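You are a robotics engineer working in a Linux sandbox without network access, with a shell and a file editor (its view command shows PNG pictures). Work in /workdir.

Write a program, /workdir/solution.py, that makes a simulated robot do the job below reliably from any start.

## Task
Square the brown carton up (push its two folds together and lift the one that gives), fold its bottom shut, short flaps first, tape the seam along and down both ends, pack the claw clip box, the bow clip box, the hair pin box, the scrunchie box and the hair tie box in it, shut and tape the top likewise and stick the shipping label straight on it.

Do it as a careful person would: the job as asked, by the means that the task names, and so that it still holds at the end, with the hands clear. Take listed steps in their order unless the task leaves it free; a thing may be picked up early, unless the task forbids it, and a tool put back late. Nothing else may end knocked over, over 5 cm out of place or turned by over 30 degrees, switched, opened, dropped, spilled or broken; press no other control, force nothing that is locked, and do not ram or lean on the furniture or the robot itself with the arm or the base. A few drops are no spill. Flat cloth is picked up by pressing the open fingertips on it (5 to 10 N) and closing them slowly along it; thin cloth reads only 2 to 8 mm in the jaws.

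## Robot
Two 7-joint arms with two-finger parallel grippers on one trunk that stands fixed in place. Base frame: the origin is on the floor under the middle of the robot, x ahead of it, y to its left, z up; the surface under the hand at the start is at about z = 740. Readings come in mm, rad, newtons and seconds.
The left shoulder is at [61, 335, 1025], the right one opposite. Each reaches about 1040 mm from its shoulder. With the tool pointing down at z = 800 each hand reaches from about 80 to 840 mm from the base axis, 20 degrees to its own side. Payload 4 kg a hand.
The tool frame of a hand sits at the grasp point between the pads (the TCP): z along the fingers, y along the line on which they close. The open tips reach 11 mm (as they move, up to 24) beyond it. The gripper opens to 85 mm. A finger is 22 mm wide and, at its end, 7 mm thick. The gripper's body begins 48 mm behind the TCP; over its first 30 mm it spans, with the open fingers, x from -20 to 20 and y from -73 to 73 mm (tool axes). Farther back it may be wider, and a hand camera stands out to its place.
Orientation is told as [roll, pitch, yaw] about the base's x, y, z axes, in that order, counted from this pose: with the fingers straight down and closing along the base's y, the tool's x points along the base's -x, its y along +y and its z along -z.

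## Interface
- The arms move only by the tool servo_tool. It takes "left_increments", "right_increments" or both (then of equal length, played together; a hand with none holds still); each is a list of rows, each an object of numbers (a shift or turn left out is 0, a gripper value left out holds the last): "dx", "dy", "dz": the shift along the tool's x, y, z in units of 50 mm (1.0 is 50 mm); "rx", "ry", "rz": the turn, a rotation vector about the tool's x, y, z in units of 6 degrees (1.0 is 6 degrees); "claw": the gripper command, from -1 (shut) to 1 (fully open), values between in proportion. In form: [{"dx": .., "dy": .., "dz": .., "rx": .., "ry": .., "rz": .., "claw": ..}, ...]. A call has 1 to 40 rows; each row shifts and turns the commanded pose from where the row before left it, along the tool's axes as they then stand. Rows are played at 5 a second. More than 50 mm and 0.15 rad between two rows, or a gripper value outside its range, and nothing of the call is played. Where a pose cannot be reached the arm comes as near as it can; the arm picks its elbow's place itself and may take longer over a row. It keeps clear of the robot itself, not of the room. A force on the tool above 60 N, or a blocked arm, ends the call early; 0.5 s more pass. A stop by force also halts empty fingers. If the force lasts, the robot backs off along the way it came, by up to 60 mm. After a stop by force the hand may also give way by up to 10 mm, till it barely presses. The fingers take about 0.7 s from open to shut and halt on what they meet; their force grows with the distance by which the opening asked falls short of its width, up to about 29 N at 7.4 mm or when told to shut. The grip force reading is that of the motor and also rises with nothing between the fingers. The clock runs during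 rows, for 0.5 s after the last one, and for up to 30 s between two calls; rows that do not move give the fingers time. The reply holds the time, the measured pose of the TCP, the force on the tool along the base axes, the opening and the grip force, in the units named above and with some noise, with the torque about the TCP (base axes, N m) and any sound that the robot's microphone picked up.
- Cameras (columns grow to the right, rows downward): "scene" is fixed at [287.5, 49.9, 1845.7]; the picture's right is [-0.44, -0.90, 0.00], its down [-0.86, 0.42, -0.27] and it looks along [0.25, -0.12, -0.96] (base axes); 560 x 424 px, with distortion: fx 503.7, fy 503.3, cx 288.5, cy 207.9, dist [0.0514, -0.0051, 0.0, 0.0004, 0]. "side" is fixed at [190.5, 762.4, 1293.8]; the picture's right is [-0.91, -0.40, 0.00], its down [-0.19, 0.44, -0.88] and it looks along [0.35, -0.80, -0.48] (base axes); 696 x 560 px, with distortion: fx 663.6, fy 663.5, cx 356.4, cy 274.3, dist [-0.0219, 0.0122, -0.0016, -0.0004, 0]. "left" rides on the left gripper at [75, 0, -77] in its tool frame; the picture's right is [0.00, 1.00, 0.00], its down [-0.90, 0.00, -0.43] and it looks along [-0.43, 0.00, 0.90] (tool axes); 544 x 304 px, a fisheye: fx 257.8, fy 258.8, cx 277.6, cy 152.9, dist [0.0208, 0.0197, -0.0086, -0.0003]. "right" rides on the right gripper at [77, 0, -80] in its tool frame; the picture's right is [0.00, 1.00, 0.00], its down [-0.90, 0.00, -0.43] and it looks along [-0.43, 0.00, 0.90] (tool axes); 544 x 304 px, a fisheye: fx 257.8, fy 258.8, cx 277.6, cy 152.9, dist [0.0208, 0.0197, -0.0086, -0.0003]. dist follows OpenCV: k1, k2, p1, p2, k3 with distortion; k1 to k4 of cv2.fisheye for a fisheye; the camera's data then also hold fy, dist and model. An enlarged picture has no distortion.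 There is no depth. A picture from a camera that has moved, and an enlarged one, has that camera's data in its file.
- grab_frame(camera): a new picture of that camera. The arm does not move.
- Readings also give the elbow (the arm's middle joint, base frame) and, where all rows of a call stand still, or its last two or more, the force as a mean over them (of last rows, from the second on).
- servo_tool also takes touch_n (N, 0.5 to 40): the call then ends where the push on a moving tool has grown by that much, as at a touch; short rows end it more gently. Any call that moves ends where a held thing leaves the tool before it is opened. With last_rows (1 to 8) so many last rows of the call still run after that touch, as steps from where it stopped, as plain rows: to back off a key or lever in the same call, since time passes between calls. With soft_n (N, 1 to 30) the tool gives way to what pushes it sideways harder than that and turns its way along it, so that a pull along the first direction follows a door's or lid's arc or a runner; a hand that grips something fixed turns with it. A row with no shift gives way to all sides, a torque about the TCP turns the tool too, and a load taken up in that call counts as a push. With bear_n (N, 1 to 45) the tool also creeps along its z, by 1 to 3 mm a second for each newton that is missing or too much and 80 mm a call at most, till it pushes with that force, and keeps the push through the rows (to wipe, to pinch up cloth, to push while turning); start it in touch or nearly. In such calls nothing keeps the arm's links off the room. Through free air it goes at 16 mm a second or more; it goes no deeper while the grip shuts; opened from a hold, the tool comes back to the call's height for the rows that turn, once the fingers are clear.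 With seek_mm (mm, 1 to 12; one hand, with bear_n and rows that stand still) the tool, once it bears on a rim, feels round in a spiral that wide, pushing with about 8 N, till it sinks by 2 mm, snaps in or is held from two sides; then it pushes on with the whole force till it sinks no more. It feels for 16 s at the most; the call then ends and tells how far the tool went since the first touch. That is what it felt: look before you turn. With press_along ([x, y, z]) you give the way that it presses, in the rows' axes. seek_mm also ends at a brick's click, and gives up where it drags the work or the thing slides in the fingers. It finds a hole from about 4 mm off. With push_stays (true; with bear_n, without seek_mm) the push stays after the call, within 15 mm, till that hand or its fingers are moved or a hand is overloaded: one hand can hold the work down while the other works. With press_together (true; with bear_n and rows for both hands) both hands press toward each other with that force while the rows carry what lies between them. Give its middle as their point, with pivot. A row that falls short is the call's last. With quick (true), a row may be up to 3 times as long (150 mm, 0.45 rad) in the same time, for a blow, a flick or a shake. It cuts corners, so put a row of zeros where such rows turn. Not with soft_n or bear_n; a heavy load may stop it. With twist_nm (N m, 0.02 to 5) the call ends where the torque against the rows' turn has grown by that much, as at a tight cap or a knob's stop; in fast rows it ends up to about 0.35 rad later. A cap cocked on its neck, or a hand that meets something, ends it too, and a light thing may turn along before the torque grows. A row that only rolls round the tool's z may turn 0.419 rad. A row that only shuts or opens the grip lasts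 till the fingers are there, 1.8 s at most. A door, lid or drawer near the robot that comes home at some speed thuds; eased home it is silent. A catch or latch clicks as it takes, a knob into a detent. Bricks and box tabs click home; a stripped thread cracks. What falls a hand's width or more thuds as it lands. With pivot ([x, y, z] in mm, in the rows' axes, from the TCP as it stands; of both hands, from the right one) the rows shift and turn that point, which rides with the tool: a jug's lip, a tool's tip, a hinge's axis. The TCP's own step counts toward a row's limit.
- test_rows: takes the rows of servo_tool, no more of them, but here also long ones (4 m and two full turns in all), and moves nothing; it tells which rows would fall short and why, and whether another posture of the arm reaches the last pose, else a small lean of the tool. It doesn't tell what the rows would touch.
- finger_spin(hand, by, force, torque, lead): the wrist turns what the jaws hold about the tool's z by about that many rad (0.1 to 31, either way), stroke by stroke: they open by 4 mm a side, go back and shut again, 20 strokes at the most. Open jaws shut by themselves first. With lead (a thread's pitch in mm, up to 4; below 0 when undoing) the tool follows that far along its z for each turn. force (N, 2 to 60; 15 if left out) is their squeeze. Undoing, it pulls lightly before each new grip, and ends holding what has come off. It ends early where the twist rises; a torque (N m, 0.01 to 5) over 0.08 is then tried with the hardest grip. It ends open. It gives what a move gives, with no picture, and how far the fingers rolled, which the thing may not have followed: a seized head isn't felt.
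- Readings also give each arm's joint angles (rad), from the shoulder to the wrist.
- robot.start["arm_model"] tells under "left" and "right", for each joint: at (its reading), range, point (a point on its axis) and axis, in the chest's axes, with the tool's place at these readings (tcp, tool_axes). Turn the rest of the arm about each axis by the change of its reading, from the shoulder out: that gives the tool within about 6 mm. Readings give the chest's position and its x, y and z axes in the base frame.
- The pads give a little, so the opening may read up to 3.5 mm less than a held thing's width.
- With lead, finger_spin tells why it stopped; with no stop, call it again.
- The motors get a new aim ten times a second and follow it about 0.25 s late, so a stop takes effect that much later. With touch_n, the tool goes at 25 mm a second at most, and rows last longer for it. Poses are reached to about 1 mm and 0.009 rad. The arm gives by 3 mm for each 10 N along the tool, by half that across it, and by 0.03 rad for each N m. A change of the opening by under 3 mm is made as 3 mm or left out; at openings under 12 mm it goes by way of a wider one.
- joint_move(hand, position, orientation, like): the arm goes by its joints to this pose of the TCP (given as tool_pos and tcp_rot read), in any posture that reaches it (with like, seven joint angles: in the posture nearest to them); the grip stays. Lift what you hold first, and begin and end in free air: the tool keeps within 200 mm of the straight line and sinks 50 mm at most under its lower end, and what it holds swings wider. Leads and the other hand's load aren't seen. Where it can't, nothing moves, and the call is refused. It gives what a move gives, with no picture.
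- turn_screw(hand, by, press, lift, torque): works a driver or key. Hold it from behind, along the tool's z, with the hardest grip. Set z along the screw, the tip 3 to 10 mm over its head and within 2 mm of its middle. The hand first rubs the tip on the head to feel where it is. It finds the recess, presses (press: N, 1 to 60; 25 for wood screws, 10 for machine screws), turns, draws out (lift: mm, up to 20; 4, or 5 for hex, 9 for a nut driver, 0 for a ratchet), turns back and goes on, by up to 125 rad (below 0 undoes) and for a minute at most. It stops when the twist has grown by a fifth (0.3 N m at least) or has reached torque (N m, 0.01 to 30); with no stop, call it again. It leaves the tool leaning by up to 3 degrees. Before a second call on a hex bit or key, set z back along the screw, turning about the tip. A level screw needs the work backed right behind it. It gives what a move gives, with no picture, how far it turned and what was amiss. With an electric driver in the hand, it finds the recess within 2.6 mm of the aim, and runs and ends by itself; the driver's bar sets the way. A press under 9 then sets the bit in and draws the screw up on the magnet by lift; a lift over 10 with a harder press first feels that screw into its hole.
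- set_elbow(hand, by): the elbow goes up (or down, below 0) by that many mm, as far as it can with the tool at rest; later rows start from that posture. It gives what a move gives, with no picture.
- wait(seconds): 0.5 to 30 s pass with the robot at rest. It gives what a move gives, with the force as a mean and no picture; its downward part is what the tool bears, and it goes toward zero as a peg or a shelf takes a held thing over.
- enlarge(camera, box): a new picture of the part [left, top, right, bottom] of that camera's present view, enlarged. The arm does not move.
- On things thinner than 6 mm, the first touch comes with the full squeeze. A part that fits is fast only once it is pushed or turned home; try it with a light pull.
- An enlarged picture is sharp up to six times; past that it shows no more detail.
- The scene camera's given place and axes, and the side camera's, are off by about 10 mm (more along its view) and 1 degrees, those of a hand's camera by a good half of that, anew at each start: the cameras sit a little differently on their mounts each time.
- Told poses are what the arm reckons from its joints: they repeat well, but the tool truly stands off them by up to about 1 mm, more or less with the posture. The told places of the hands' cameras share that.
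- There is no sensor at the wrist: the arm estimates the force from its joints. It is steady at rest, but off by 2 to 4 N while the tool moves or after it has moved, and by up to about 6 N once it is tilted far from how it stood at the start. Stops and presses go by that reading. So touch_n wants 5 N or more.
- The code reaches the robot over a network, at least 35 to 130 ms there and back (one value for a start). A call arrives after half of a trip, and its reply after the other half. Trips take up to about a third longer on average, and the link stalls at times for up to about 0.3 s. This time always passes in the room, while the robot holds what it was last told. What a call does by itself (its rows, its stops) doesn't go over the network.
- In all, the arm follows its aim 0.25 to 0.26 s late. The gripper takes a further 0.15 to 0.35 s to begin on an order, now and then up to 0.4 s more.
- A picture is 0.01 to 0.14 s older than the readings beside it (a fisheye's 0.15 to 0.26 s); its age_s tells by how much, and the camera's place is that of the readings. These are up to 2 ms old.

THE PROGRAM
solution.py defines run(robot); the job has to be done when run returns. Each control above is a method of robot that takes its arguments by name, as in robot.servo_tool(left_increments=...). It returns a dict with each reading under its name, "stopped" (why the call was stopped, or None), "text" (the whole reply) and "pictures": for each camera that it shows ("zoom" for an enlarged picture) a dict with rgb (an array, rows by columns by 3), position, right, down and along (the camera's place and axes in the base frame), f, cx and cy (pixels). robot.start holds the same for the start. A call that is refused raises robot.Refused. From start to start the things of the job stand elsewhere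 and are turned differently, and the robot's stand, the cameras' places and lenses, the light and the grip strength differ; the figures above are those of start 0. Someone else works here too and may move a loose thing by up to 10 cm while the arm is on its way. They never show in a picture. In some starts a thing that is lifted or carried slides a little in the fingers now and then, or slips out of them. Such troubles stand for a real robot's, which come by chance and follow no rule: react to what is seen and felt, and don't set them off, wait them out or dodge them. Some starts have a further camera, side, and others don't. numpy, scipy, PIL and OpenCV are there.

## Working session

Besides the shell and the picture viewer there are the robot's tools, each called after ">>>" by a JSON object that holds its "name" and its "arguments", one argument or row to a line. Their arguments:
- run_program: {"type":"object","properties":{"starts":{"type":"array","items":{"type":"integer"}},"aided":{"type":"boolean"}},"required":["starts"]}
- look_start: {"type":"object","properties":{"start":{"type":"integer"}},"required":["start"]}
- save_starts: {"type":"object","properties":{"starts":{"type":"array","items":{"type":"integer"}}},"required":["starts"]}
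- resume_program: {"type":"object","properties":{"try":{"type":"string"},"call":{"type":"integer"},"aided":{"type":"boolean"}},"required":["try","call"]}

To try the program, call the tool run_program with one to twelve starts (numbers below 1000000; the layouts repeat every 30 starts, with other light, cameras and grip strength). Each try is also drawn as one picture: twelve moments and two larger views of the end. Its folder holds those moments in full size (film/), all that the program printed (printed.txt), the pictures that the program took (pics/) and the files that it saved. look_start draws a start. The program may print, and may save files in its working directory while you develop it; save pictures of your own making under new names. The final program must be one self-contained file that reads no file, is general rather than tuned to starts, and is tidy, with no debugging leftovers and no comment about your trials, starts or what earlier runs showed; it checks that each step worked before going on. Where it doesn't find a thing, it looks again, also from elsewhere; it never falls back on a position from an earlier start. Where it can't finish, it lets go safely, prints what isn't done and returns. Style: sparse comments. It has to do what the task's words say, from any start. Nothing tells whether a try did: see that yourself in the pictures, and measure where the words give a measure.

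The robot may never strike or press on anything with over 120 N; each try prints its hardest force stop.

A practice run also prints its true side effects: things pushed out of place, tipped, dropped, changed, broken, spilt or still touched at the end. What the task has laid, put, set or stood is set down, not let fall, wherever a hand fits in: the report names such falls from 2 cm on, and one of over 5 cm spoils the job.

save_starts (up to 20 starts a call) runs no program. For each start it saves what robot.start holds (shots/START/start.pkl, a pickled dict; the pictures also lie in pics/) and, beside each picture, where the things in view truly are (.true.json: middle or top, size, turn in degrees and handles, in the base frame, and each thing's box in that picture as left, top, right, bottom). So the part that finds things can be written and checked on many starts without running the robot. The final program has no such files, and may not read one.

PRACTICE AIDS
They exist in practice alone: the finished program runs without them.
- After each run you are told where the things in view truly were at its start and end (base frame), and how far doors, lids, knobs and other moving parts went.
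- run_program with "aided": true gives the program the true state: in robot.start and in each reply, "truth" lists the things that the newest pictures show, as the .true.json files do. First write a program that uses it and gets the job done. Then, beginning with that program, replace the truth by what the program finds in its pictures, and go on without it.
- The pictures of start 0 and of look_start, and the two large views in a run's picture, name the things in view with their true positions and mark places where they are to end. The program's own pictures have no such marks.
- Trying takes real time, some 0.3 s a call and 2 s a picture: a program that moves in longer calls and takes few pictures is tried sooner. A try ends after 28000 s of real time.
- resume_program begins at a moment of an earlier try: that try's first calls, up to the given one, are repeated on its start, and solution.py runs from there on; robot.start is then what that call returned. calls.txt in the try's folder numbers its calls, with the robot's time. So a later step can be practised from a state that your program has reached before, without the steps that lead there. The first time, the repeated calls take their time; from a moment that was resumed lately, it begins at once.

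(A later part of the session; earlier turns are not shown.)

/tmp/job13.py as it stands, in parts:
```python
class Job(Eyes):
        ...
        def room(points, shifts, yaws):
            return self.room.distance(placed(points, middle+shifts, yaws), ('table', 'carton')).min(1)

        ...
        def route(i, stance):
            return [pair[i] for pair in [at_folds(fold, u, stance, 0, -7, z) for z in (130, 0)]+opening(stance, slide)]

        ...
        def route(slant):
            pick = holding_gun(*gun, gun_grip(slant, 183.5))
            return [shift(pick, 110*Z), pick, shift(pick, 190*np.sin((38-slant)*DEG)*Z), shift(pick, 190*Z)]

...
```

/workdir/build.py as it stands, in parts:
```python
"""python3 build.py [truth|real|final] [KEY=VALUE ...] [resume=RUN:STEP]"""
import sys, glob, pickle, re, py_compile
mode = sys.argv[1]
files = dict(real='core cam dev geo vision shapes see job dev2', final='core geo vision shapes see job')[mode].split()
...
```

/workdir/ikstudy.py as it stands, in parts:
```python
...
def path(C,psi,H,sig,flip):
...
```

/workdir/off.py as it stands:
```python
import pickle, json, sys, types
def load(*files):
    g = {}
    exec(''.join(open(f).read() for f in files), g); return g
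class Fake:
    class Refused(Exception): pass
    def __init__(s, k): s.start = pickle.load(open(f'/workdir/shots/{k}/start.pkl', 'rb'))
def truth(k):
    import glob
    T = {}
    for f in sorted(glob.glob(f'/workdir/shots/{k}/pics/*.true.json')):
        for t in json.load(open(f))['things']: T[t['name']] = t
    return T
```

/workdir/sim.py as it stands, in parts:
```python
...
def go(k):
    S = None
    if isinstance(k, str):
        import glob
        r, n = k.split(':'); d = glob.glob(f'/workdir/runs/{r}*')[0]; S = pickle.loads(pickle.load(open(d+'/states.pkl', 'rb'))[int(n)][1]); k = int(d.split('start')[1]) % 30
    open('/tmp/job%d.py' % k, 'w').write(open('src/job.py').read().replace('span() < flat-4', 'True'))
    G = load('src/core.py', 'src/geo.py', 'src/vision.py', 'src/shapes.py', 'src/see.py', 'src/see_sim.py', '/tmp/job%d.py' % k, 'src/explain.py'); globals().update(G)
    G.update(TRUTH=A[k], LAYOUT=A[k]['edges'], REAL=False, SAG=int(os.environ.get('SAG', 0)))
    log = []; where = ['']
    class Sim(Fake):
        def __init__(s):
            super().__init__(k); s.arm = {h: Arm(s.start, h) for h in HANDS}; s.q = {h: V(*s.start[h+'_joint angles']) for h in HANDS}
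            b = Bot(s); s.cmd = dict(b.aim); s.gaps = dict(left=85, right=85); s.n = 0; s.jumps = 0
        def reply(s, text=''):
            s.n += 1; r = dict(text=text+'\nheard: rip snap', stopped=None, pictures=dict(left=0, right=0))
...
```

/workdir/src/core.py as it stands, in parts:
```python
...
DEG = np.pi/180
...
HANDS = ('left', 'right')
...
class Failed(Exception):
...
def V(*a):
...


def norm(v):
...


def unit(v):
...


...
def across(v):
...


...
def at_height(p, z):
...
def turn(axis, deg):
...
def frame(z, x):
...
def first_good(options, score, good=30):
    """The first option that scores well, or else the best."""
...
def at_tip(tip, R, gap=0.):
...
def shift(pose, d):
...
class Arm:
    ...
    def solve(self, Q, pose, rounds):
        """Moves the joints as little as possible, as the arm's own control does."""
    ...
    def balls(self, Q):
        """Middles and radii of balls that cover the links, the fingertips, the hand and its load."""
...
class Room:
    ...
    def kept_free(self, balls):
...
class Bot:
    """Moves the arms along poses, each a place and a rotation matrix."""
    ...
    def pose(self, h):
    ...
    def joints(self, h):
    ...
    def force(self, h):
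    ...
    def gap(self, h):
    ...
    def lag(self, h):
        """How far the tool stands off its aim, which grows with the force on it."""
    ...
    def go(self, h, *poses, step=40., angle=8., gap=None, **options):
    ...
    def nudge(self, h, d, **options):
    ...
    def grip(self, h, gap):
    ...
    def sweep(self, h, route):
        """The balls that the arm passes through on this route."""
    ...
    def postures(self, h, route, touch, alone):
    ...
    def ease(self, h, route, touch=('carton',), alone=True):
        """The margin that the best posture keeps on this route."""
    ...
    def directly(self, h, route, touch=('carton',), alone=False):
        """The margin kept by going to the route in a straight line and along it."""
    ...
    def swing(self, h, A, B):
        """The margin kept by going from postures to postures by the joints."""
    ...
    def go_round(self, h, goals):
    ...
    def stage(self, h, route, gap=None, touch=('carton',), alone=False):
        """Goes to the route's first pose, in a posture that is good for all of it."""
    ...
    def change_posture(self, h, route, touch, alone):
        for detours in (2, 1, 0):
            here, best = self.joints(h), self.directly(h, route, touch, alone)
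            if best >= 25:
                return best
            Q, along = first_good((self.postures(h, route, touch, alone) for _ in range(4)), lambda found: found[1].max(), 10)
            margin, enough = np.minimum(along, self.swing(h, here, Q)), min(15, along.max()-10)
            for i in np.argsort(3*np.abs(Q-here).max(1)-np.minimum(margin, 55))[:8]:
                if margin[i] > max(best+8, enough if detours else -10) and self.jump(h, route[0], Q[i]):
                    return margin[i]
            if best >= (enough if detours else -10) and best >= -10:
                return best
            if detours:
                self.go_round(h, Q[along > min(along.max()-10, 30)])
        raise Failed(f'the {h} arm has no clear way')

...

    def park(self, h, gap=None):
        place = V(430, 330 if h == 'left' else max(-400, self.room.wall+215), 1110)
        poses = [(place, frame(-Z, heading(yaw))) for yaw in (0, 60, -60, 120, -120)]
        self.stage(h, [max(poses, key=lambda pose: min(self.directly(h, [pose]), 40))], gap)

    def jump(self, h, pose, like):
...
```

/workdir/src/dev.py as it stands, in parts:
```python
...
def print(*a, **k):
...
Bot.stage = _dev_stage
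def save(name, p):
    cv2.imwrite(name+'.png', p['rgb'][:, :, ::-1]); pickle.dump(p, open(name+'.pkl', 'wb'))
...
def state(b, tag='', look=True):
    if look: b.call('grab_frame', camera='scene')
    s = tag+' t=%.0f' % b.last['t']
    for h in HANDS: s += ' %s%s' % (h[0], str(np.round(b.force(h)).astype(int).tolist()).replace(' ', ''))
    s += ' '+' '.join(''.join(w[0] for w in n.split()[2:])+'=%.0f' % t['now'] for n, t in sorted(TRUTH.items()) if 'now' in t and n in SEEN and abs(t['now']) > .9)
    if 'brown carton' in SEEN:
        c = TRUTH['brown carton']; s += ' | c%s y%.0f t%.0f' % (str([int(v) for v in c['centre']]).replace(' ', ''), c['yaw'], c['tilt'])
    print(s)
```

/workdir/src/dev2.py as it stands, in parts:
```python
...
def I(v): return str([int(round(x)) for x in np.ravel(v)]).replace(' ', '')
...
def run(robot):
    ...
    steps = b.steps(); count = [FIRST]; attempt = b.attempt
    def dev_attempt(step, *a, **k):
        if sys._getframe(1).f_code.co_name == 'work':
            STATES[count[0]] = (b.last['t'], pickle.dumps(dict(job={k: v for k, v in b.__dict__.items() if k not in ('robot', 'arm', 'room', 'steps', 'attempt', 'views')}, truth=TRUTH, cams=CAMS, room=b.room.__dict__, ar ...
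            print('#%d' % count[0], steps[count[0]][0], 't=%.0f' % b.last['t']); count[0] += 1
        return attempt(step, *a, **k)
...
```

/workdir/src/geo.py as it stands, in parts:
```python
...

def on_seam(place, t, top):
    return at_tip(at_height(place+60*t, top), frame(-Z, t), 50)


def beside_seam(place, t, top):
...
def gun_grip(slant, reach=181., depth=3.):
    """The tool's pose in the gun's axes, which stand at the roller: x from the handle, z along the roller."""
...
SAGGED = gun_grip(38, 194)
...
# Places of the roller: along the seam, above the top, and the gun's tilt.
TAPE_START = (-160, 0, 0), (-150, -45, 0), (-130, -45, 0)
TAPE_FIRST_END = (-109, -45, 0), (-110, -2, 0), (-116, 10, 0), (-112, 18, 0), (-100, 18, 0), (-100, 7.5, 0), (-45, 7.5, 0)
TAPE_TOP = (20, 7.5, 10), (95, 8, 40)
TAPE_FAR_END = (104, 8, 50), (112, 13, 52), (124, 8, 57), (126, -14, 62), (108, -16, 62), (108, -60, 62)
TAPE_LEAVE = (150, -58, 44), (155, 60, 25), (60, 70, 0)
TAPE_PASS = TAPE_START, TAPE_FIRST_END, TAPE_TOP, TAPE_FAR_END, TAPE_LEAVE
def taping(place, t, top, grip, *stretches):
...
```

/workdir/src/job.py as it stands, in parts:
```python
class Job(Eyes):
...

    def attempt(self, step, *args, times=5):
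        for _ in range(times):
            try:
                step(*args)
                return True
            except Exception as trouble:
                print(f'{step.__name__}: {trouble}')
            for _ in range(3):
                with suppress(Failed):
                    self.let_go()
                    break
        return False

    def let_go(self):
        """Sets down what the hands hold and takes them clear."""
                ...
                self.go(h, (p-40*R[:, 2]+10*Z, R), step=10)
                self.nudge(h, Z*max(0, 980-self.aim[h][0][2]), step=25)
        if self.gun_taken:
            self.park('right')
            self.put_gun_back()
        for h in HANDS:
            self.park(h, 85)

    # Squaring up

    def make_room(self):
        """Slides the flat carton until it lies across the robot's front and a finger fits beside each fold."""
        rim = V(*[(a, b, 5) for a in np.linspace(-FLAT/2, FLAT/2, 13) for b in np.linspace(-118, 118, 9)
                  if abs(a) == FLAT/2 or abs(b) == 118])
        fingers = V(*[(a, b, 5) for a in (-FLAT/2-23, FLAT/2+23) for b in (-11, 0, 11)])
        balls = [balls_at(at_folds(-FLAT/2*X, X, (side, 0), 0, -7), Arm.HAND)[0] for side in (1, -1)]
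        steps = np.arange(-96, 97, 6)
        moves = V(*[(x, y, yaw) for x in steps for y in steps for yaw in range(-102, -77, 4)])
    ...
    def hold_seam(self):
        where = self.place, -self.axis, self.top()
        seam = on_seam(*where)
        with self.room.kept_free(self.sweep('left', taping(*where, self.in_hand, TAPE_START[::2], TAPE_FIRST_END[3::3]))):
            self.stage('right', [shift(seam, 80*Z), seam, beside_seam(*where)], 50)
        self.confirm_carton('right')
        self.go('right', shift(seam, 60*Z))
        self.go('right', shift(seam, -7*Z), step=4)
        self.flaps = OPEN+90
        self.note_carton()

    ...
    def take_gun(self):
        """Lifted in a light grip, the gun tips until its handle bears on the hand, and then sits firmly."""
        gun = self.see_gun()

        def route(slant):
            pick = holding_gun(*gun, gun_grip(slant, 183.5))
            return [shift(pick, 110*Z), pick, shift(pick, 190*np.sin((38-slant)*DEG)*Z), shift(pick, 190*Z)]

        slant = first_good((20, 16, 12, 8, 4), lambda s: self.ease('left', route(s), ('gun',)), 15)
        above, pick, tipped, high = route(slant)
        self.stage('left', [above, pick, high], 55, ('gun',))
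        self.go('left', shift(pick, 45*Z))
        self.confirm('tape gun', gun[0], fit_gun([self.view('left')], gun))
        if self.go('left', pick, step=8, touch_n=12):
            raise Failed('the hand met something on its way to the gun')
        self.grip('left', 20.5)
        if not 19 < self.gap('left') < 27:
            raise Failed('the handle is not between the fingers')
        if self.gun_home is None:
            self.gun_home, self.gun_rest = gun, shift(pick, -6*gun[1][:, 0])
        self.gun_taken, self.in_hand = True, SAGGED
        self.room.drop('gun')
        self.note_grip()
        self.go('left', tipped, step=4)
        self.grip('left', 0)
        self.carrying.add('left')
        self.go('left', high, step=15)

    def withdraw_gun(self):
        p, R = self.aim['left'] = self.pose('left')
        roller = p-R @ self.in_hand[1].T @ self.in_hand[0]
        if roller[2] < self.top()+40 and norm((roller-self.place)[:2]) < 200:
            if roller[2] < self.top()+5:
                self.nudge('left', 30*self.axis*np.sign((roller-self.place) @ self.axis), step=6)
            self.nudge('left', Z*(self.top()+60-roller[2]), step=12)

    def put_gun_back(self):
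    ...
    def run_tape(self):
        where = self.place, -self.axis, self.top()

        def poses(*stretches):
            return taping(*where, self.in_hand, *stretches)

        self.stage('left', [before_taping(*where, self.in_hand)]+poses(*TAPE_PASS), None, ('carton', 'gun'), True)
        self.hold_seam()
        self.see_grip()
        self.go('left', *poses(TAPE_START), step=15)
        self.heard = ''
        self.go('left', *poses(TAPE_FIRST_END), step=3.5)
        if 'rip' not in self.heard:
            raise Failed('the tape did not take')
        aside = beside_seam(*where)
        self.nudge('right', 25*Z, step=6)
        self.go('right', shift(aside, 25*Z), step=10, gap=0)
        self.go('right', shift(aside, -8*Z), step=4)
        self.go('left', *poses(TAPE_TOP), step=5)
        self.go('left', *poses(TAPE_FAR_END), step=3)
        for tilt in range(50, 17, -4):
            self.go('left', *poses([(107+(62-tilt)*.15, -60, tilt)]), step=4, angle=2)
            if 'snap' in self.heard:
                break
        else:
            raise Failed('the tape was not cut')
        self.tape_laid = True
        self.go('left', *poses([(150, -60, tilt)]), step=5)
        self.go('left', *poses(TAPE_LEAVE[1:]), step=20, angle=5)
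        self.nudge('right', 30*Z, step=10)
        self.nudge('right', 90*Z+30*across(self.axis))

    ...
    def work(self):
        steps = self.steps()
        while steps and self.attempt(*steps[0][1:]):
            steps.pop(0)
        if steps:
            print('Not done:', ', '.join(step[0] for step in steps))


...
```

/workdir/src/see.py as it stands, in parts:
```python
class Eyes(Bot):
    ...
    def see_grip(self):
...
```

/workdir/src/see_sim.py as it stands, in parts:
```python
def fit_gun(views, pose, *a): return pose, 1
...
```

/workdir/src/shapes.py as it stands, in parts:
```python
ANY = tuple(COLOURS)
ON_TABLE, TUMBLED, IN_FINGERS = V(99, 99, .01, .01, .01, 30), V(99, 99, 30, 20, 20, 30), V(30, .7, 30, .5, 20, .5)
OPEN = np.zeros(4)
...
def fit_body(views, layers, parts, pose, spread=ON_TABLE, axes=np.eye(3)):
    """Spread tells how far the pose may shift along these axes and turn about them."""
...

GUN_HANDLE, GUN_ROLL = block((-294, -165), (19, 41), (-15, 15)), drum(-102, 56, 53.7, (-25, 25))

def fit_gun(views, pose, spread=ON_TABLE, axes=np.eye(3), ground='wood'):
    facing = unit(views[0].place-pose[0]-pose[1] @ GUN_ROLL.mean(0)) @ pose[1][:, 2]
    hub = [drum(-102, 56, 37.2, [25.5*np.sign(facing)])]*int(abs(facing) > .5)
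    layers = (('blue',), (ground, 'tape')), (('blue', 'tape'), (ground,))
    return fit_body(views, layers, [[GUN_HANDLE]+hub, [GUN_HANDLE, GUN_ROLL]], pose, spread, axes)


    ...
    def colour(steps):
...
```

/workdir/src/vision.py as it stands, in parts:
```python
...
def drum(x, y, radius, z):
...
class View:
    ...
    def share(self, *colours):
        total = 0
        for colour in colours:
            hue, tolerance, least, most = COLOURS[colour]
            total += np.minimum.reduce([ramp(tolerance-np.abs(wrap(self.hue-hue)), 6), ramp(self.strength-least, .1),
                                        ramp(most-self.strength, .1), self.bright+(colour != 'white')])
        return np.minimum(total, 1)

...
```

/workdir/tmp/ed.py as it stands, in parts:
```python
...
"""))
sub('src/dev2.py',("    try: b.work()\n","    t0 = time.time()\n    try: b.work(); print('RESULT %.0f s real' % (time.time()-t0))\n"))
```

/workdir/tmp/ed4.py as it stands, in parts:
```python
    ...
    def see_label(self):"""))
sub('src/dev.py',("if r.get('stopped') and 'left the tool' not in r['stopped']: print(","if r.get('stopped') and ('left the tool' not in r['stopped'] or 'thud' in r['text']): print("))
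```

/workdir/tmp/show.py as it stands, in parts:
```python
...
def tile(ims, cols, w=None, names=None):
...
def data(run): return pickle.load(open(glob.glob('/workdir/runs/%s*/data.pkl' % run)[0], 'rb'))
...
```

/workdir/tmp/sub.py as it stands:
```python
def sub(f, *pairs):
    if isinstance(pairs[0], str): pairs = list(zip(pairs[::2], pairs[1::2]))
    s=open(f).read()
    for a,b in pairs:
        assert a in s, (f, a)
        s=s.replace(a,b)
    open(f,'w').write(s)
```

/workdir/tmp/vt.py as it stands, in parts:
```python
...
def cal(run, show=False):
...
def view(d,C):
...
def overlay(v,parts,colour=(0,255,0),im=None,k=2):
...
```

View /workdir/tmp/m.png

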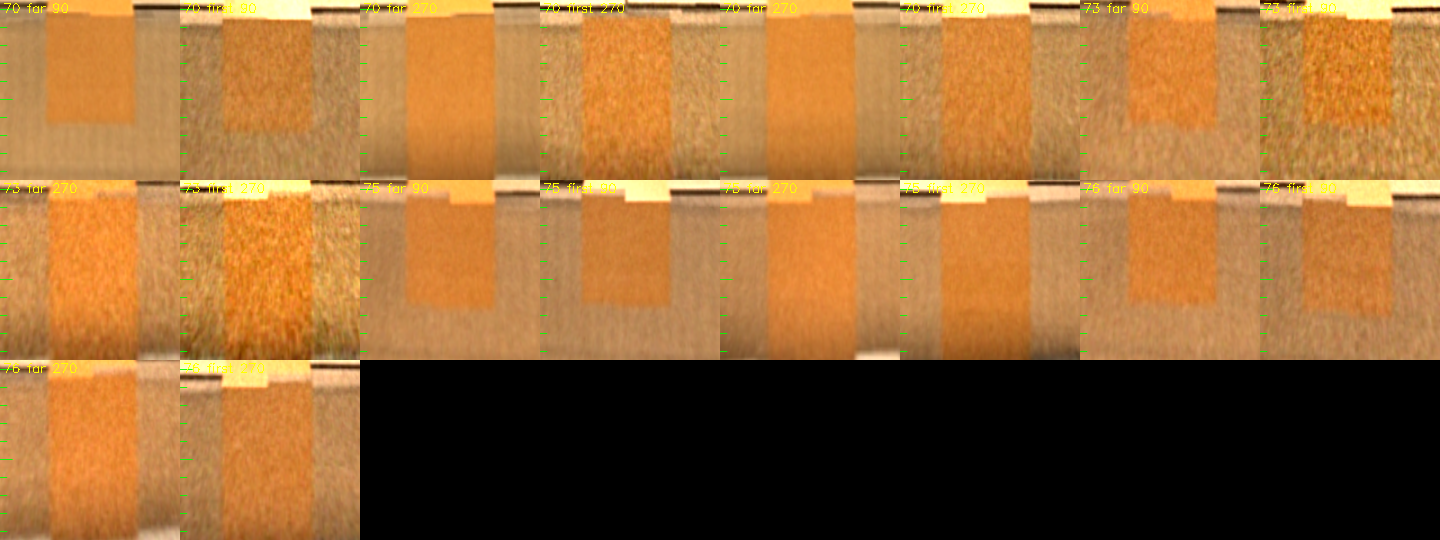

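```bash
cd /workdir && cat > tmp/t3.py <<'EOF'
import sys; sys.path[:0]=['tmp','.']
from vt import *
import glob
def grip_truth(d):
    g=d['truth']['blue tape gun']; p,R=d['pose']; A=R@SAGGED[1].T; h,m=(V(*g['handles'][0])-p)@A,(V(*g['centre'])-p)@A
    sag=np.arctan2(h[2]-m[2],m[0]-h[0])/DEG; m=m@turn(Y,sag); return V(38+sag,m[0]+142,-m[2])
def cases():
    for f in sorted(glob.glob('runs/06[01]*/data.pkl'))+sorted(glob.glob('runs/05[5-9]*/data.pkl')):
        run=f.split('/')[1]
        for i,d in enumerate(data(run)):
            if d['tag']=='see_grip' and 'blue tape gun' in d['seen']:
                C=d['me'].get('mount') or cal(run)
                yield run,i,d,view(d,C)
def pose_of(d,grip):
    p,R=d['pose']; A=R@grip[1].T; return p-A@grip[0],A
if __name__=='__main__':
    ims=[];names=[]
    for run,i,d,v in cases():
        tr=grip_truth(d); p,R=d['pose']; P=pose_of(d,SAGGED)
        (roller,axes),agree=fit_gun([v],P,IN_FINGERS,P[1],'white'); pl=(p-roller)@axes; est=V(np.arcsin(axes[:,0]@R[:,2])/DEG,-pl[0],pl[2])
        T=pose_of(d,gun_grip(*tr)); err=(roller-T[0])@T[1]
        print(run[2:],i,tr,est-tr,err,'%.2f'%agree)
        if abs(err[2])>7 or len(ims)<1:
            im=overlay(v,[roller+q@axes.T for q in (GUN_HANDLE,GUN_ROLL)],(255,0,0)); im=overlay(v,[roller+drum(-102,56,37.2,[25.5])@axes.T],(255,0,0),im)
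            im=overlay(v,[T[0]+q@T[1].T for q in (GUN_HANDLE,GUN_ROLL)],(0,255,0),im); im=overlay(v,[T[0]+drum(-102,56,37.2,[25.5])@T[1].T],(0,255,0),im)
            ims.append(im); names.append(run+' %d'%i)
    tile(ims[:6],3,544,names)
EOF
python3 tmp/t3.py
```

```text
1_start70 38 [ 37.8 190.4   5.6] [-1.5  0.5  2. ] [1.  0.5 3.3] 0.95
1_start70 101 [ 37.1 193.2   7. ] [-1.5 -0.6  1.5] [-0.1  0.5  3.5] 0.94
1_start70 112 [ 36.5 190.6   8.4] [-0.4 -0.6  0.5] [-0.2  0.6  0.8] 0.93
1_start71 41 [ 40.5 195.8   6.6] [-1.7  1.4  1.4] [1.9 0.6 4.7] 0.95
1_start72 39 [ 37.9 190.6   6.4] [-2.6  0.6  4. ] [1.2 0.7 5. ] 0.95
1_start72 44 [ 35.5 197.4  -4.8] [-9.2  3.1 10.6] [ 1.8  1.4 22. ] 0.94
1_start73 39 [ 39.3 192.1   1.5] [-2.3  0.3  2.4] [0.3 1.  5.5] 0.96
1_start73 110 [ 36.2 192.4   8.7] [-1.9 -0.1  2.7] [0.2 1.3 3.8] 0.95
1_start74 48 [ 39.8 189.4   9.8] [-1.4  0.7  1.2] [1.  1.2 3.4] 0.94
1_start74 53 [ 48.6 205.    2.6] [ 0.7 -0.4 -2.1] [-0.3  0.5 -0.3] 0.95
1_start75 38 [ 39.  189.8   1.4] [-1.   0.2  2.7] [0.5 0.7 0.9] 0.96
1_start75 100 [ 42.1 192.9   0.9] [-0.9 -0.2  1.9] [0.  0.8 1.3] 0.95
1_start76 41 [ 38.8 190.7   2.4] [-1.6 -0.2  1.7] [-0.1  1.5  3.7] 0.95
1_start76 106 [ 39.2 188.1   2.3] [-2.5 -0.2  2.3] [-0.3  1.7  6.1] 0.94
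1_start77 39 [ 37.2 190.    7.7] [-6.9  0.4  9.6] [ 1.1  0.8 13.7] 0.96Traceback (most recent call last):
  File "/workdir/tmp/t3.py", line 18, in <module>
    for run,i,d,v in cases():
                     ~~~~~^^
  File "/workdir/tmp/t3.py", line 13, in cases
    yield run,i,d,view(d,C)
                  ~~~~^^^^^
  File "/workdir/tmp/vt.py", line 23, in view
    v=raw(d); v.settle(*C[d['hand']]); return v
              ~~~~~~~~^^^^^^^^^^^^^^^
TypeError: View.settle() takes from 3 to 4 positional arguments but 7 were given
```

View /workdir/tmp/m.png

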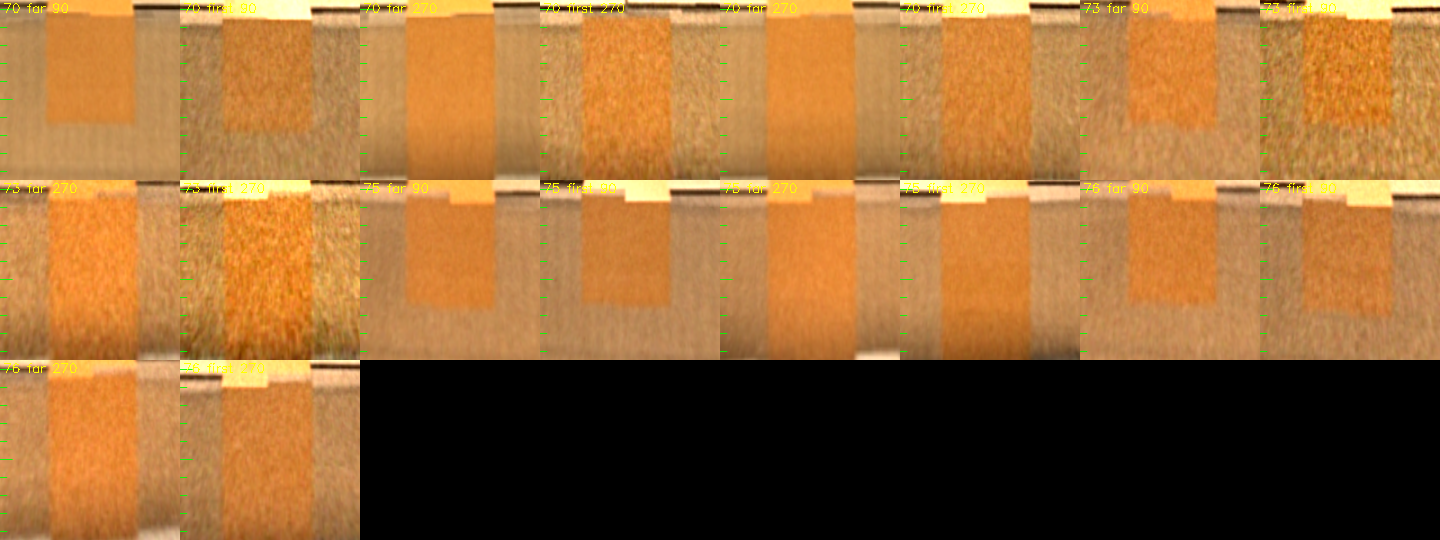

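```bash
cd /workdir && sed -i "s/C=d\['me'\].get('mount') or cal(run)/C=d['me']['mount'] if run>'061' else cal(run)/" tmp/t3.py && python3 tmp/t3.py | tail -n +16
```

```text
5_start0 21 [ 21. 180.   3.] [ 1.1  0.9 -2.4] [ 1.3 -1.  -1.2] 0.99
5_start0 44 [ 21.5 180.7   3.3] [ 0.4  0.8 -2.6] [ 1.2 -1.1  1.2] 0.99
6_start67 26 [ 21.9 180.7   3.5] [-0.2 -0.9  0. ] [-0.5 -0.8  0.6] 0.99
6_start67 51 [ 21.1 181.3   3.9] [-0.  -0.4 -0.3] [ 0.1 -1.1  0.2] 0.99
9_start33 35 [ 41.8 189.3   1. ] [-0.4  0.7 -0.5] [0.8 0.7 2. ] 0.95
9_start33 90 [ 40.8 191.2   3.9] [-0.3  0.5 -1.8] [0.6 0.6 3.1] 0.95
9_start41 37 [ 38.  189.9   6.5] [-0.3 -1.5  0. ] [-1.2  0.7  1.2] 0.94
9_start41 92 [ 38.7 189.8   1.9] [-0.7 -1.   0.8] [-0.8  0.5  1.5] 0.94
9_start51 35 [ 42.4 196.2  -0.4] [ 0.3  0.3 -2.1] [0.5 0.3 1.1] 0.95
9_start58 48 [ 37.8 191.9   4.8] [-1.1 -0.3  1. ] [ 0.4 -0.5  2.7] 0.96
```

View /workdir/tmp/m.png

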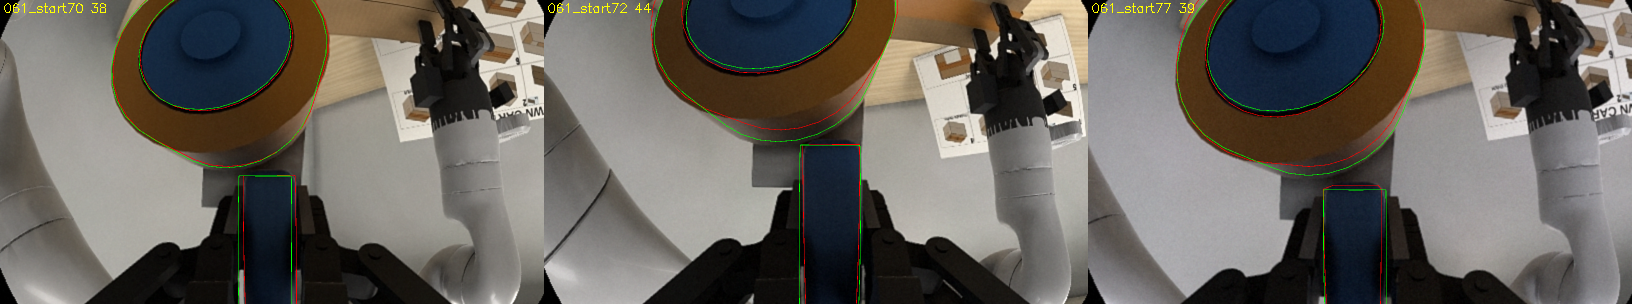

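```bash
cd /workdir && cat > tmp/t4.py <<'EOF'
import sys; sys.path[:0]=['tmp','.']
from t3 import *
C=list(cases())
def test(name,f):
    E=[]
    for run,i,d,v in C:
        tr=grip_truth(d); p,R=d['pose']; P=pose_of(d,SAGGED)
        (roller,axes),agree=f(v,P); pl=(p-roller)@axes; est=V(np.arcsin(axes[:,0]@R[:,2])/DEG,-pl[0],pl[2])
        T=pose_of(d,gun_grip(*tr)); P2=pose_of(d,gun_grip(*est)); err=(P2[0]-T[0])@T[1]; E.append([est[0]-tr[0],err[0],err[2],agree*100])
    E=np.array(E); print(name,'mean',E.mean(0),'sd',E.std(0),'min',E.min(0),'max',E.max(0)); return E
test('now',lambda v,P:fit_gun([v],P,IN_FINGERS,P[1],'white'))
for r in (36.6,37.2,37.8):
  for foreign in (('tape','white'),ANY):
    test('blue %.1f %d'%(r,len(foreign)),lambda v,P:fit_body([v],[(('blue',),foreign)],[[GUN_HANDLE,drum(-102,56,r,[25.5*np.sign((v.place-P[0])@P[1][:,2])])]],P,IN_FINGERS,P[1]))
EOF
python3 tmp/t4.py
```

```text
now mean [-1.4  0.2  3.5 95.4] sd [2.2 0.8 4.6 1.6] min [-9.2 -1.5 -1.1 93. ] max [ 1.1  1.6 21.6 98.9]
blue 36.6 2 mean [-4.1  0.9  7.4 96.7] sd [3.7 1.1 7.4 1. ] min [-13.9  -0.9  -1.7  94.4] max [ 1.4  3.5 31.7 98.1]
blue 36.6 11 mean [-3.1  0.7  5.5 96.6] sd [4.  1.3 7.9 0.9] min [-13.7  -1.7  -5.6  94.7] max [ 3.7  3.8 31.3 98.2]
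blue 37.2 2 mean [-2.5  1.3  3.3 97.5] sd [2.5 0.9 5.1 0.5] min [-10.7  -0.2  -2.4  96.2] max [ 1.3  3.1 22.9 98.1]
blue 37.2 11 mean [-1.6  1.   1.5 97.2] sd [3.3 1.3 6.3 0.5] min [-10.6  -1.6  -8.5  95.6] max [ 4.4  3.6 22.9 98. ]
blue 37.8 2 mean [-1.1  1.5 -0.4 97.9] sd [1.8 0.8 3.5 0.3] min [-6.4  0.2 -6.2 96.8] max [ 2.3  3.1 12.8 98.4]
blue 37.8 11 mean [-0.2  1.2 -2.1 97.4] sd [2.6 1.3 5.1 0.5] min [ -7.3  -1.8 -11.1  96.4] max [ 5.1  3.7 15.  98.2]
```

```bash
cd /workdir && cat > tmp/e.py <<'EOF'
from sub import sub
sub('src/vision.py', "        total = 0\n        for colour in colours:", "        total = np.zeros(self.hue.shape)\n        for colour in colours:")
EOF
python3 tmp/e.py; cat > tmp/t4.py <<'EOF'
import sys; sys.path[:0]=['tmp','.']
from t3 import *
C=list(cases())
def test(name,f):
    E=[]
    for run,i,d,v in C:
        tr=grip_truth(d); p,R=d['pose']; P=pose_of(d,SAGGED)
        (roller,axes),agree=f(v,P); pl=(p-roller)@axes; est=V(np.arcsin(axes[:,0]@R[:,2])/DEG,-pl[0],pl[2])
        T=pose_of(d,gun_grip(*tr)); P2=pose_of(d,gun_grip(*est)); err=(P2[0]-T[0])@T[1]; E.append([est[0]-tr[0],err[0],err[2],agree*100])
    E=np.array(E); print(name,'mean',E.mean(0),'sd',E.std(0),'min',E.min(0),'max',E.max(0)); return E
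for r,R_,s in ((37.2,53.7,20),(37.6,53.7,20),(37.6,54.3,20),(37.6,53.7,4),(37.6,53.7,2),(38,54.3,3)):
    def f(v,P):
        k=np.sign((v.place-P[0])@P[1][:,2])
        return fit_body([v],[(('blue',),('white','tape')),((),('white',)),(('blue','tape'),())],[[GUN_HANDLE,drum(-102,56,r,[25.5*k])],[GUN_HANDLE,drum(-102,56,R_,[25*k])],[GUN_HANDLE,drum(-102,56,R_,[25,-25])]],P,V(30,.7,30,.5,s,.5),P[1])
    E=test('%.1f %.1f %d'%(r,R_,s),f)
    if s==4: print(E[:,2])
EOF
python3 tmp/t4.py
```

```text
37.2 53.7 20 mean [-0.5 -0.4  1.7 95.2] sd [2.4 0.9 4.9 1.9] min [-9.1 -2.3 -2.4 92.8] max [ 1.9  1.5 21.4 99.2]
37.6 53.7 20 mean [ 0.9 -0.6 -1.1 95.3] sd [1.1 0.8 2.3 1.8] min [-3.6 -2.4 -3.4 92.5] max [ 2.4  0.9  8.5 99. ]
37.6 54.3 20 mean [ 0.2  0.1 -0.6 96.1] sd [1.1 0.8 2.2 1.6] min [-3.8 -1.7 -3.  93.9] max [ 1.9  1.3  8.5 99.2]
37.6 53.7 4 mean [ 1.1 -0.6 -1.4 95.3] sd [1.1 0.7 2.  1.8] min [-1.8 -2.3 -5.8 92.6] max [ 3.8  0.9  4.4 98.9]
[-1.8 -1.  -3.   1.  -0.6  4.4 -0.5 -2.4 -1.4 -0.5 -3.1 -2.1  0.8  1.2 -1.9 -5.8 -4.9 -2.9 -3.4 -1.1 -0.2 -2.3 -2.2 -0.3 -1.2]
37.6 53.7 2 mean [ 1.1 -0.5 -1.4 95.1] sd [2.6 1.3 5.1 1.8] min [ -6.2  -2.7 -12.6  91.3] max [ 6.9  3.5 14.5 98.7]
38.0 54.3 3 mean [ 1.4 -0.1 -2.8 96.2] sd [1.7 0.9 3.4 1.4] min [ -3.   -1.7 -10.7  93.7] max [ 5.8  2.7  7.3 98.8]
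```

```bash
cd /workdir && cat > tmp/e.py <<'EOF'
from sub import sub
sub('src/shapes.py', "drum(-102, 56, 53.7, (-25, 25))", "drum(-102, 56, 54.3, (-25, 25))",
"""    facing = unit(views[0].place-pose[0]-pose[1] @ GUN_ROLL.mean(0)) @ pose[1][:, 2]
    hub = [drum(-102, 56, 37.2, [25.5*np.sign(facing)])]*int(abs(facing) > .5)
    layers = (('blue',), (ground, 'tape')), (('blue', 'tape'), (ground,))
    return fit_body(views, layers, [[GUN_HANDLE]+hub, [GUN_HANDLE, GUN_ROLL]], pose, spread, axes)
""", """    \"\"\"The roll's outside is glossy and may mirror the ground, so it need not show its colour.\"\"\"
    facing = unit(views[0].place-pose[0]-pose[1] @ GUN_ROLL.mean(0)) @ pose[1][:, 2]
    hub, face = [drum(-102, 56, radius, [25.3*np.sign(facing)]) for radius in (37.6, 54.3)]
    parts = [[GUN_HANDLE, hub], [GUN_HANDLE, face]] if abs(facing) > .5 else [[GUN_HANDLE], [GUN_HANDLE, GUN_ROLL]]
    layers = (('blue',), (ground, 'tape')), ((), (ground,)), (('blue', 'tape'), ())
    return fit_body(views, layers, parts+[[GUN_HANDLE, GUN_ROLL]], pose, spread, axes)
""", "V(30, .7, 30, .5, 20, .5)", "V(30, .7, 30, .5, 6, .5)")
sub('src/core.py', """        for detours in (2, 1, 0):
            here, best = self.joints(h), self.directly(h, route, touch, alone)
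            if best >= 25:
                return best
            Q, along = first_good((self.postures(h, route, touch, alone) for _ in range(4)), lambda found: found[1].max(), 10)
            margin, enough = np.minimum(along, self.swing(h, here, Q)), min(15, along.max()-10)
            for i in np.argsort(3*np.abs(Q-here).max(1)-np.minimum(margin, 55))[:8]:
                if margin[i] > max(best+8, enough if detours else -10) and self.jump(h, route[0], Q[i]):
                    return margin[i]
            if best >= (enough if detours else -10) and best >= -10:
                return best
            if detours:
                self.go_round(h, Q[along > min(along.max()-10, 30)])
""", """        \"\"\"Goes by the joints to the route's start or, failing that, to a place in more open air.\"\"\"
        outward, top = (self.resting_place(h)-route[0][0])*(1, 1, 0), -1e3
        for detours in (2, 1, 0):
            here, best = self.joints(h), self.directly(h, route, touch, alone)
            if best >= 25:
                return best
            for way in ([shift(route[0], k*outward)]+route for k in (0, .35, .7)):
                Q, along = first_good((self.postures(h, way, touch, alone) for _ in range(4)), lambda found: found[1].max(), 10)
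                margin, top = np.minimum(along, self.swing(h, here, Q)), max(top, along.max())
                enough = np.clip(top-10, -10, 15) if detours else -10
                for i in np.argsort(3*np.abs(Q-here).max(1)-np.minimum(margin, 55))[:8]:
                    if margin[i] > max(best+8, enough) and self.jump(h, way[0], Q[i]):
                        return margin[i]
                if best >= enough:
                    return best
            if detours:
                self.go_round(h, Q[along > min(along.max()-10, 30)])
""", """    def park(self, h, gap=None):
        place = V(430, 330 if h == 'left' else max(-400, self.room.wall+215), 1110)
        poses = [(place, frame(""", """    def resting_place(self, h):
        return V(430, 330 if h == 'left' else max(-400, self.room.wall+215), 1110)

    def park(self, h, gap=None):
        poses = [(self.resting_place(h), frame(""")
EOF
python3 tmp/e.py; cat > exp/h1.py <<'EOF'
def hs(self):
    where = place, t, top = self.place, -self.axis, self.top(); g = across(t); out = []
    with self.room.kept_free(self.sweep('left', taping(*where, self.in_hand, TAPE_START[::2], TAPE_FIRST_END[3::3]))):
        for a, pitch, le in ((60, 0, 0), (60, -15, 0), (60, 15, 0), (60, 30, 0), (60, 0, 6), (60, 0, 12), (80, 0, 0), (80, -15, 0), (80, -30, 0)):
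            seam = at_tip(at_height(place+a*t, top), turn(t, le) @ turn(g, pitch) @ frame(-Z, t), 50)
            out.append(int(self.ease('right', [shift(seam, 80*Z), seam, beside_seam(*where)], ('carton',), False)))
        seam = on_seam(*where); Q, m = self.postures('right', [shift(seam, 80*Z), seam], ('carton',), False); q = self.arm['right'].solve(Q[m.argmax()][None], seam, 10)[0]
        B, r = self.arm['right'].balls(q); D = cdist(B[0, :7], self.room.balls[:, :3])-r[:7, None]-self.room.balls[:, 3]; i, j = np.unravel_index(D.argmin(), D.shape)
    raise Failed('%s right ball %d left ball %d pose %d/%d' % (out, i, j % 16, j//16, len(D[0])//16))
Job.hold_seam = hs
steps_ = Job.steps
EOF
HOOK=exp/h1.py python3 sim.py 061_start71:5 061_start72:5 061_start74:5 061_start76:5 2 8 28 | cut -c1-200
```

```text
11 FAIL [-4, -21, -10998, -40247, -3, 10, -14, -6, -71] right ball 3 left ball 15 pose 8/9 calls 13 jumps 1 spot [530.  10.] 44 
12 FAIL [6, -21, -38, -2159, 5, 0, -3, -6, -71] right ball 0 left ball 6 pose 2/9 calls 14 jumps 1 spot [500. -80.] 52 
14 FAIL [9, -21, -4289, -12917, 7, 28, 10, -6, -71] right ball 2 left ball 15 pose 0/9 calls 13 jumps 1 spot [510. -20.] 44 
16 FAIL [3, -21, -5000, -11797, 13, 35, 1, -6, -71] right ball 3 left ball 15 pose 8/9 calls 13 jumps 1 spot [500.   0.] 40 
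 2 FAIL [13, -21, -34, -19133, 12, 9, 3, -6, -71] right ball 0 left ball 6 pose 2/9 calls 151 jumps 10 spot [470. -90.] 60 ARMS:push_folds0:-14:r:4:2:[]:[373 166 766]:[373 -49 904] set_creases0:r:-2:[
 8 FAIL [6, -21, -4504, -11339, 23, 45, 10, -6, -71] right ball 3 left ball 15 pose 8/9 calls 155 jumps 14 spot [490.  10.] 40 
28 FAIL [6, -21, -4223, -15732, 4, 24, 6, -6, -72] right ball 3 left ball 15 pose 8/9 calls 153 jumps 13 spot [490.  10.] 52 
```

```bash
cd /workdir && cat > tmp/e.py <<'EOF'
from sub import sub
sub('src/geo.py', "TAPE_START = (-160, 0, 0), (-150, -45, 0), (-130, -45, 0)", "TAPE_START = (-148, 0, 0), (-142, -42, 0), (-130, -42, 0)",
"TAPE_FIRST_END = (-109, -45, 0),", "TAPE_FIRST_END = (-109, -42, 0),", "(-45, 7.5, 0)", "(-68, 7.5, 0)", "(108, -60, 62)", "(108, -51, 62)", "(150, -58, 44)", "(150, -50, 44)")
EOF
python3 tmp/e.py; cat > exp/h1.py <<'EOF'
def hs(self):
    where = place, t, top = self.place, -self.axis, self.top(); g = across(t); out = []
    with self.room.kept_free(self.sweep('left', taping(*where, self.in_hand, TAPE_START[::2], TAPE_FIRST_END[3::3]))):
        for a, pitch, le in ((60, 0, 0), (50, 0, 0), (60, 0, 6), (60, 0, 12)):
            seam = at_tip(at_height(place+a*t, top), turn(t, le) @ turn(g, pitch) @ frame(-Z, t), 50)
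            out.append(int(max(self.ease('right', [shift(seam, 80*Z), seam, beside_seam(*where)], ('carton',), False) for _ in range(2))))
        seam = on_seam(*where); Q, m = self.postures('right', [shift(seam, 80*Z), seam], ('carton',), False); q = self.arm['right'].solve(Q[m.argmax()][None], seam, 10)[0]
        B, r = self.arm['right'].balls(q); D = cdist(B[0, :7], self.room.balls[:, :3])-r[:7, None]-self.room.balls[:, 3]; i, j = np.unravel_index(D.argmin(), D.shape)
        p, R = taping(*where, self.in_hand, TAPE_START)[0]; fl = p-150*R[:, 2]
    raise Failed('%s r%d l%d pose %d/%d wall %d flange %d %d reach %d' % (out, i, j % 16, j//16, len(D[0])//16, self.room.wall, fl[0], fl[1]-self.room.wall, norm((seam[0]-self.arm['right'].shoulder)[:2])))
Job.hold_seam = hs
EOF
HOOK=exp/h1.py python3 sim.py | sed 's/calls.*spot//; s/FAIL//' | cut -c1-110
```

```text
 0  [23, 21, 26, 42] r3 l15 pose 6/7 wall -708 flange 280 586 reach 560  [500. -50.] 44 
 1  [17, 18, 15, 12] r0 l10 pose 0/7 wall -668 flange 276 464 reach 517  [ 480. -110.] 60 turn_carton0:r:-8:[3
 2  [18, 18, 21, 16] r0 l10 pose 0/7 wall -668 flange 276 484 reach 531  [470. -90.] 60 ARMS:push_folds0:-14:r
 3  [20, 19, 22, 18] r0 l10 pose 0/7 wall -704 flange 279 514 reach 528  [490. -90.] 52 
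 4  [18, 17, 23, 18] r2 l15 pose 0/7 wall -680 flange 289 490 reach 535  [ 490. -100.] 56 
 5  [19, 17, 23, 41] r2 l15 pose 5/7 wall -572 flange 280 500 reach 593  [490. -10.] 48 
 6  [23, 22, 27, 45] r3 l15 pose 6/7 wall -648 flange 270 546 reach 566  [500. -30.] 52 
 7  [12, 12, 22, 33] r2 l15 pose 0/7 wall -532 flange 287 495 reach 610  [500.  20.] 44 turn_to/turn_carton0:r
 8  [18, 13, 35, 51] r3 l15 pose 6/7 wall -588 flange 275 576 reach 612  [490.  10.] 40 
 9  [21, 20, 24, 41] r2 l15 pose 0/7 wall -604 flange 280 502 reach 576  [500. -10.] 44 ARMS:push_folds0:-106:
10  [19, 18, 23, 32] r3 l15 pose 6/7 wall -644 flange 284 518 reach 569  [490. -30.] 48 ARMS:push_folds0:-26:r
11  [0, 5, 13, 26] r2 l15 pose 5/7 wall -556 flange 307 529 reach 636  [520.  10.] 44 
12  [15, 14, 18, 15] r2 l6 pose 5/7 wall -696 flange 309 496 reach 549  [510. -80.] 48 ARMS:set_creases0:-20:l
13  [23, 21, 26, 45] r2 l15 pose 0/7 wall -600 flange 270 508 reach 569  [500. -10.] 48 ARMS:push_folds0:-43:r
14  [19, 17, 27, 39] r2 l15 pose 0/7 wall -588 flange 287 521 reach 596  [500. -10.] 44 turn_to/turn_carton0:r
15  [15, 16, 14, 9] r0 l10 pose 1/7 wall -708 flange 286 494 reach 524  [ 480. -120.] 60 
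16  [17, 16, 23, 41] r2 l15 pose 5/7 wall -580 flange 280 518 reach 599  [490. -10.] 48 
17  [20, 19, 24, 38] r3 l15 pose 6/7 wall -656 flange 274 550 reach 573  [490. -30.] 52 ARMS:push_folds0:-70:r
18  [19, 17, 27, 45] r2 l15 pose 5/7 wall -612 flange 287 545 reach 596  [500.   0.] 40 
19  [17, 16, 23, 25] r3 l15 pose 6/7 wall -672 flange 294 516 reach 557  [500. -70.] 48 turn_to/turn_carton0:r
20  [12, 11, 17, 12] r2 l15 pose 0/7 wall -716 flange 314 560 reach 574  [530. -80.] 48 
21  [14, 14, 19, 19] r2 l15 pose 0/7 wall -596 flange 289 476 reach 576  [490. -30.] 56 ARMS:run_tape90:-25:l:
22  [22, 21, 27, 32] r2 l15 pose 0/7 wall -700 flange 274 544 reach 545  [490. -70.] 48 ARMS:push_folds0:-40:r
23  [13, 15, 11, 6] r0 l10 pose 0/7 wall -760 flange 286 536 reach 517  [490. -90.] 52 
24  [11, 11, 28, 47] r3 l15 pose 6/7 wall -568 flange 277 551 reach 619  [490.  20.] 44 ARMS:push_folds0:-32:r
25  [4, 10, 2, -1] r0 l10 pose 0/7 wall -764 flange 286 510 reach 501  [ 480. -150.] 60 ARMS:set_creases0:-9:l
26  [16, 16, 20, 17] r0 l10 pose 0/7 wall -732 flange 299 532 reach 542  [500. -70.] 48 
27  [3, 8, 1, -3] r0 l10 pose 1/7 wall -732 flange 276 478 reach 495  [ 480. -120.] 56 
28  [12, 13, 13, 27] r2 l15 pose 5/7 wall -572 flange 284 506 reach 605  [490.  10.] 52 
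29  [20, 19, 23, 37] r3 l15 pose 6/7 wall -620 flange 290 498 reach 573  [500. -30.] 44 ARMS:push_folds0:-25:r
```

```bash
cd /workdir && cat > tmp/e.py <<'EOF'
from sub import sub
sub('src/geo.py', """def on_seam(place, t, top):
    return at_tip(at_height(place+60*t, top), frame(-Z, t), 50)
""", """def on_seam(place, t, top, along, aside):
    return at_tip(at_height(place+along*t, top), turn(t, aside) @ frame(-Z, t), 50)
""")
sub('src/job.py', """    def attempt(self, step, *args, times=5):
        for _ in range(times):
            try:
                step(*args)
                return True
            except Exception as trouble:
                print(f'{step.__name__}: {trouble}')
            for _ in range(3):
                with suppress(Failed):
                    self.let_go()
                    break
        return False
""", """    def attempt(self, step, *args):
        for again in range(7):
            try:
                if again:
                    self.let_go()
                step(*args)
                return True
            except Exception as trouble:
                print(f'{step.__name__}: {trouble}')
        return False
""", """        for h in HANDS:
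            if h == 'left' and self.gun_taken:
                self.withdraw_gun()
                continue
            p, R = self.aim[h] = self.pose(h)
            if p[2] < 950:
                self.grip(h, min(85, self.gap(h)+12))
                self.go(h, (p-40*R[:, 2]+10*Z, R), step=10)
                self.nudge(h, Z*max(0, 980-self.aim[h][0][2]), step=25)
        if self.gun_taken:
""", """        for h in HANDS*2:
            with suppress(Failed):
                self.withdraw_gun() if h == 'left' and self.gun_taken else self.withdraw(h)
        if self.gun_taken:
""", """    # Squaring up
""", """    def withdraw(self, h):
        p, R = self.aim[h] = self.pose(h)
        if p[2] < 950:
            self.grip(h, min(85, self.gap(h)+12))
            self.go(h, (p-40*R[:, 2]+10*Z, R), step=10)
            self.nudge(h, Z*max(0, 980-self.aim[h][0][2]), step=25)

    # Squaring up
""", """        seam = on_seam(*where)
        with self.room.kept_free(self.sweep('left', taping(*where, self.in_hand, TAPE_START[::2], TAPE_FIRST_END[3::3]))):
            self.stage('right', [shift(seam, 80*Z), seam, beside_seam(*where)], 50)
""", """        seams = [on_seam(*where, *way) for way in ((60, 0), (50, 0), (60, 6), (55, 12))]
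        with self.room.kept_free(self.sweep('left', taping(*where, self.in_hand, TAPE_START[::2], TAPE_FIRST_END[3::3]))):
            route = first_good([[shift(s, 80*Z), s, beside_seam(*where)] for s in seams], lambda r: self.ease('right', r, alone=False), 13)
            self.stage('right', route, 50)
""", """        self.go('right', shift(seam, 60*Z))
        self.go('right', shift(seam, -7*Z), step=4)
""", """        self.go('right', shift(route[1], 60*Z))
        self.go('right', shift(route[1], -7*Z), step=4)
""", """                self.nudge('left', 30*self.axis*np.sign((roller-self.place) @ self.axis), step=6)
            self.nudge('left', Z*(self.top()+60-roller[2]), step=12)
""", """                self.nudge('left', 20*self.axis*np.sign((roller-self.place) @ self.axis)-20*across(self.axis), step=6)
            self.nudge('left', Z*(self.top()+60-roller[2])-60*across(self.axis), step=12)
""", """        self.hold_seam()
        self.see_grip()
""", """        self.see_grip()
        self.hold_seam()
        self.see_grip()
""", """        aside = beside_seam(*where)
        self.nudge""", """        self.in_hand = shift(self.in_hand, X*(2.5-self.lag('left')[2]))
        aside = beside_seam(*where)
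        self.nudge""", """            self.go('left', *poses([(107+(62-tilt)*.15, -60, tilt)]), step=4, angle=2)
""", """            depth = np.interp(tilt, (18, 34), (-38, -51))
            self.go('left', *poses([(107+(62-tilt)*.15, depth, tilt)]), step=4, angle=2)
""", "poses([(150, -60, tilt)])", "poses([(150, depth, tilt)])", """        if steps:
            print('Not done""", """        if steps:
            self.attempt(self.let_go)
            print('Not done""", "self.gun_home, self.gun_rest = gun, shift(pick, -6*gun[1][:, 0])", "self.gun_home, self.gun_rest = gun, shift(pick, -4*gun[1][:, 0])")
sub('src/core.py', """                enough = np.clip(top-10, -10, 15) if detours else -10
""", """                enough = np.clip(top-5, -10, 15) if detours else -10
""", "max(best+8, enough)", "max(best+4, enough)")
sub('src/dev2.py', "def dev_attempt(step, *a, **k):\n        if sys._getframe(1).f_code.co_name == 'work':", "def dev_attempt(step, *a, **k):\n        if count[0] < len(steps):")
sub('src/dev.py', "def save(name, p):", """_go = Bot.go
def _dev_go(self, h, *a, **k):
    r = _go(self, h, *a, **k)
    if sys._getframe(1).f_code.co_name == 'run_tape' and k.get('step', 9) < 5 and h == 'left':
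        F = frame(Z, -self.axis); print('      go', I(self.lag(h) @ F), I(self.force(h) @ F), I(self.force('right') @ F), self.heard.count('rip'), 'snap' in self.heard)
    return r
Bot.go = _dev_go
def save(name, p):""")
EOF
python3 tmp/e.py; python3 build.py real resume=061_start77:5 LAST=6 WATCH=1
```

```text
/workdir/runs/061_start77 t 405.0
179 405.0 s wait
180 405.0 s grab_frame
```

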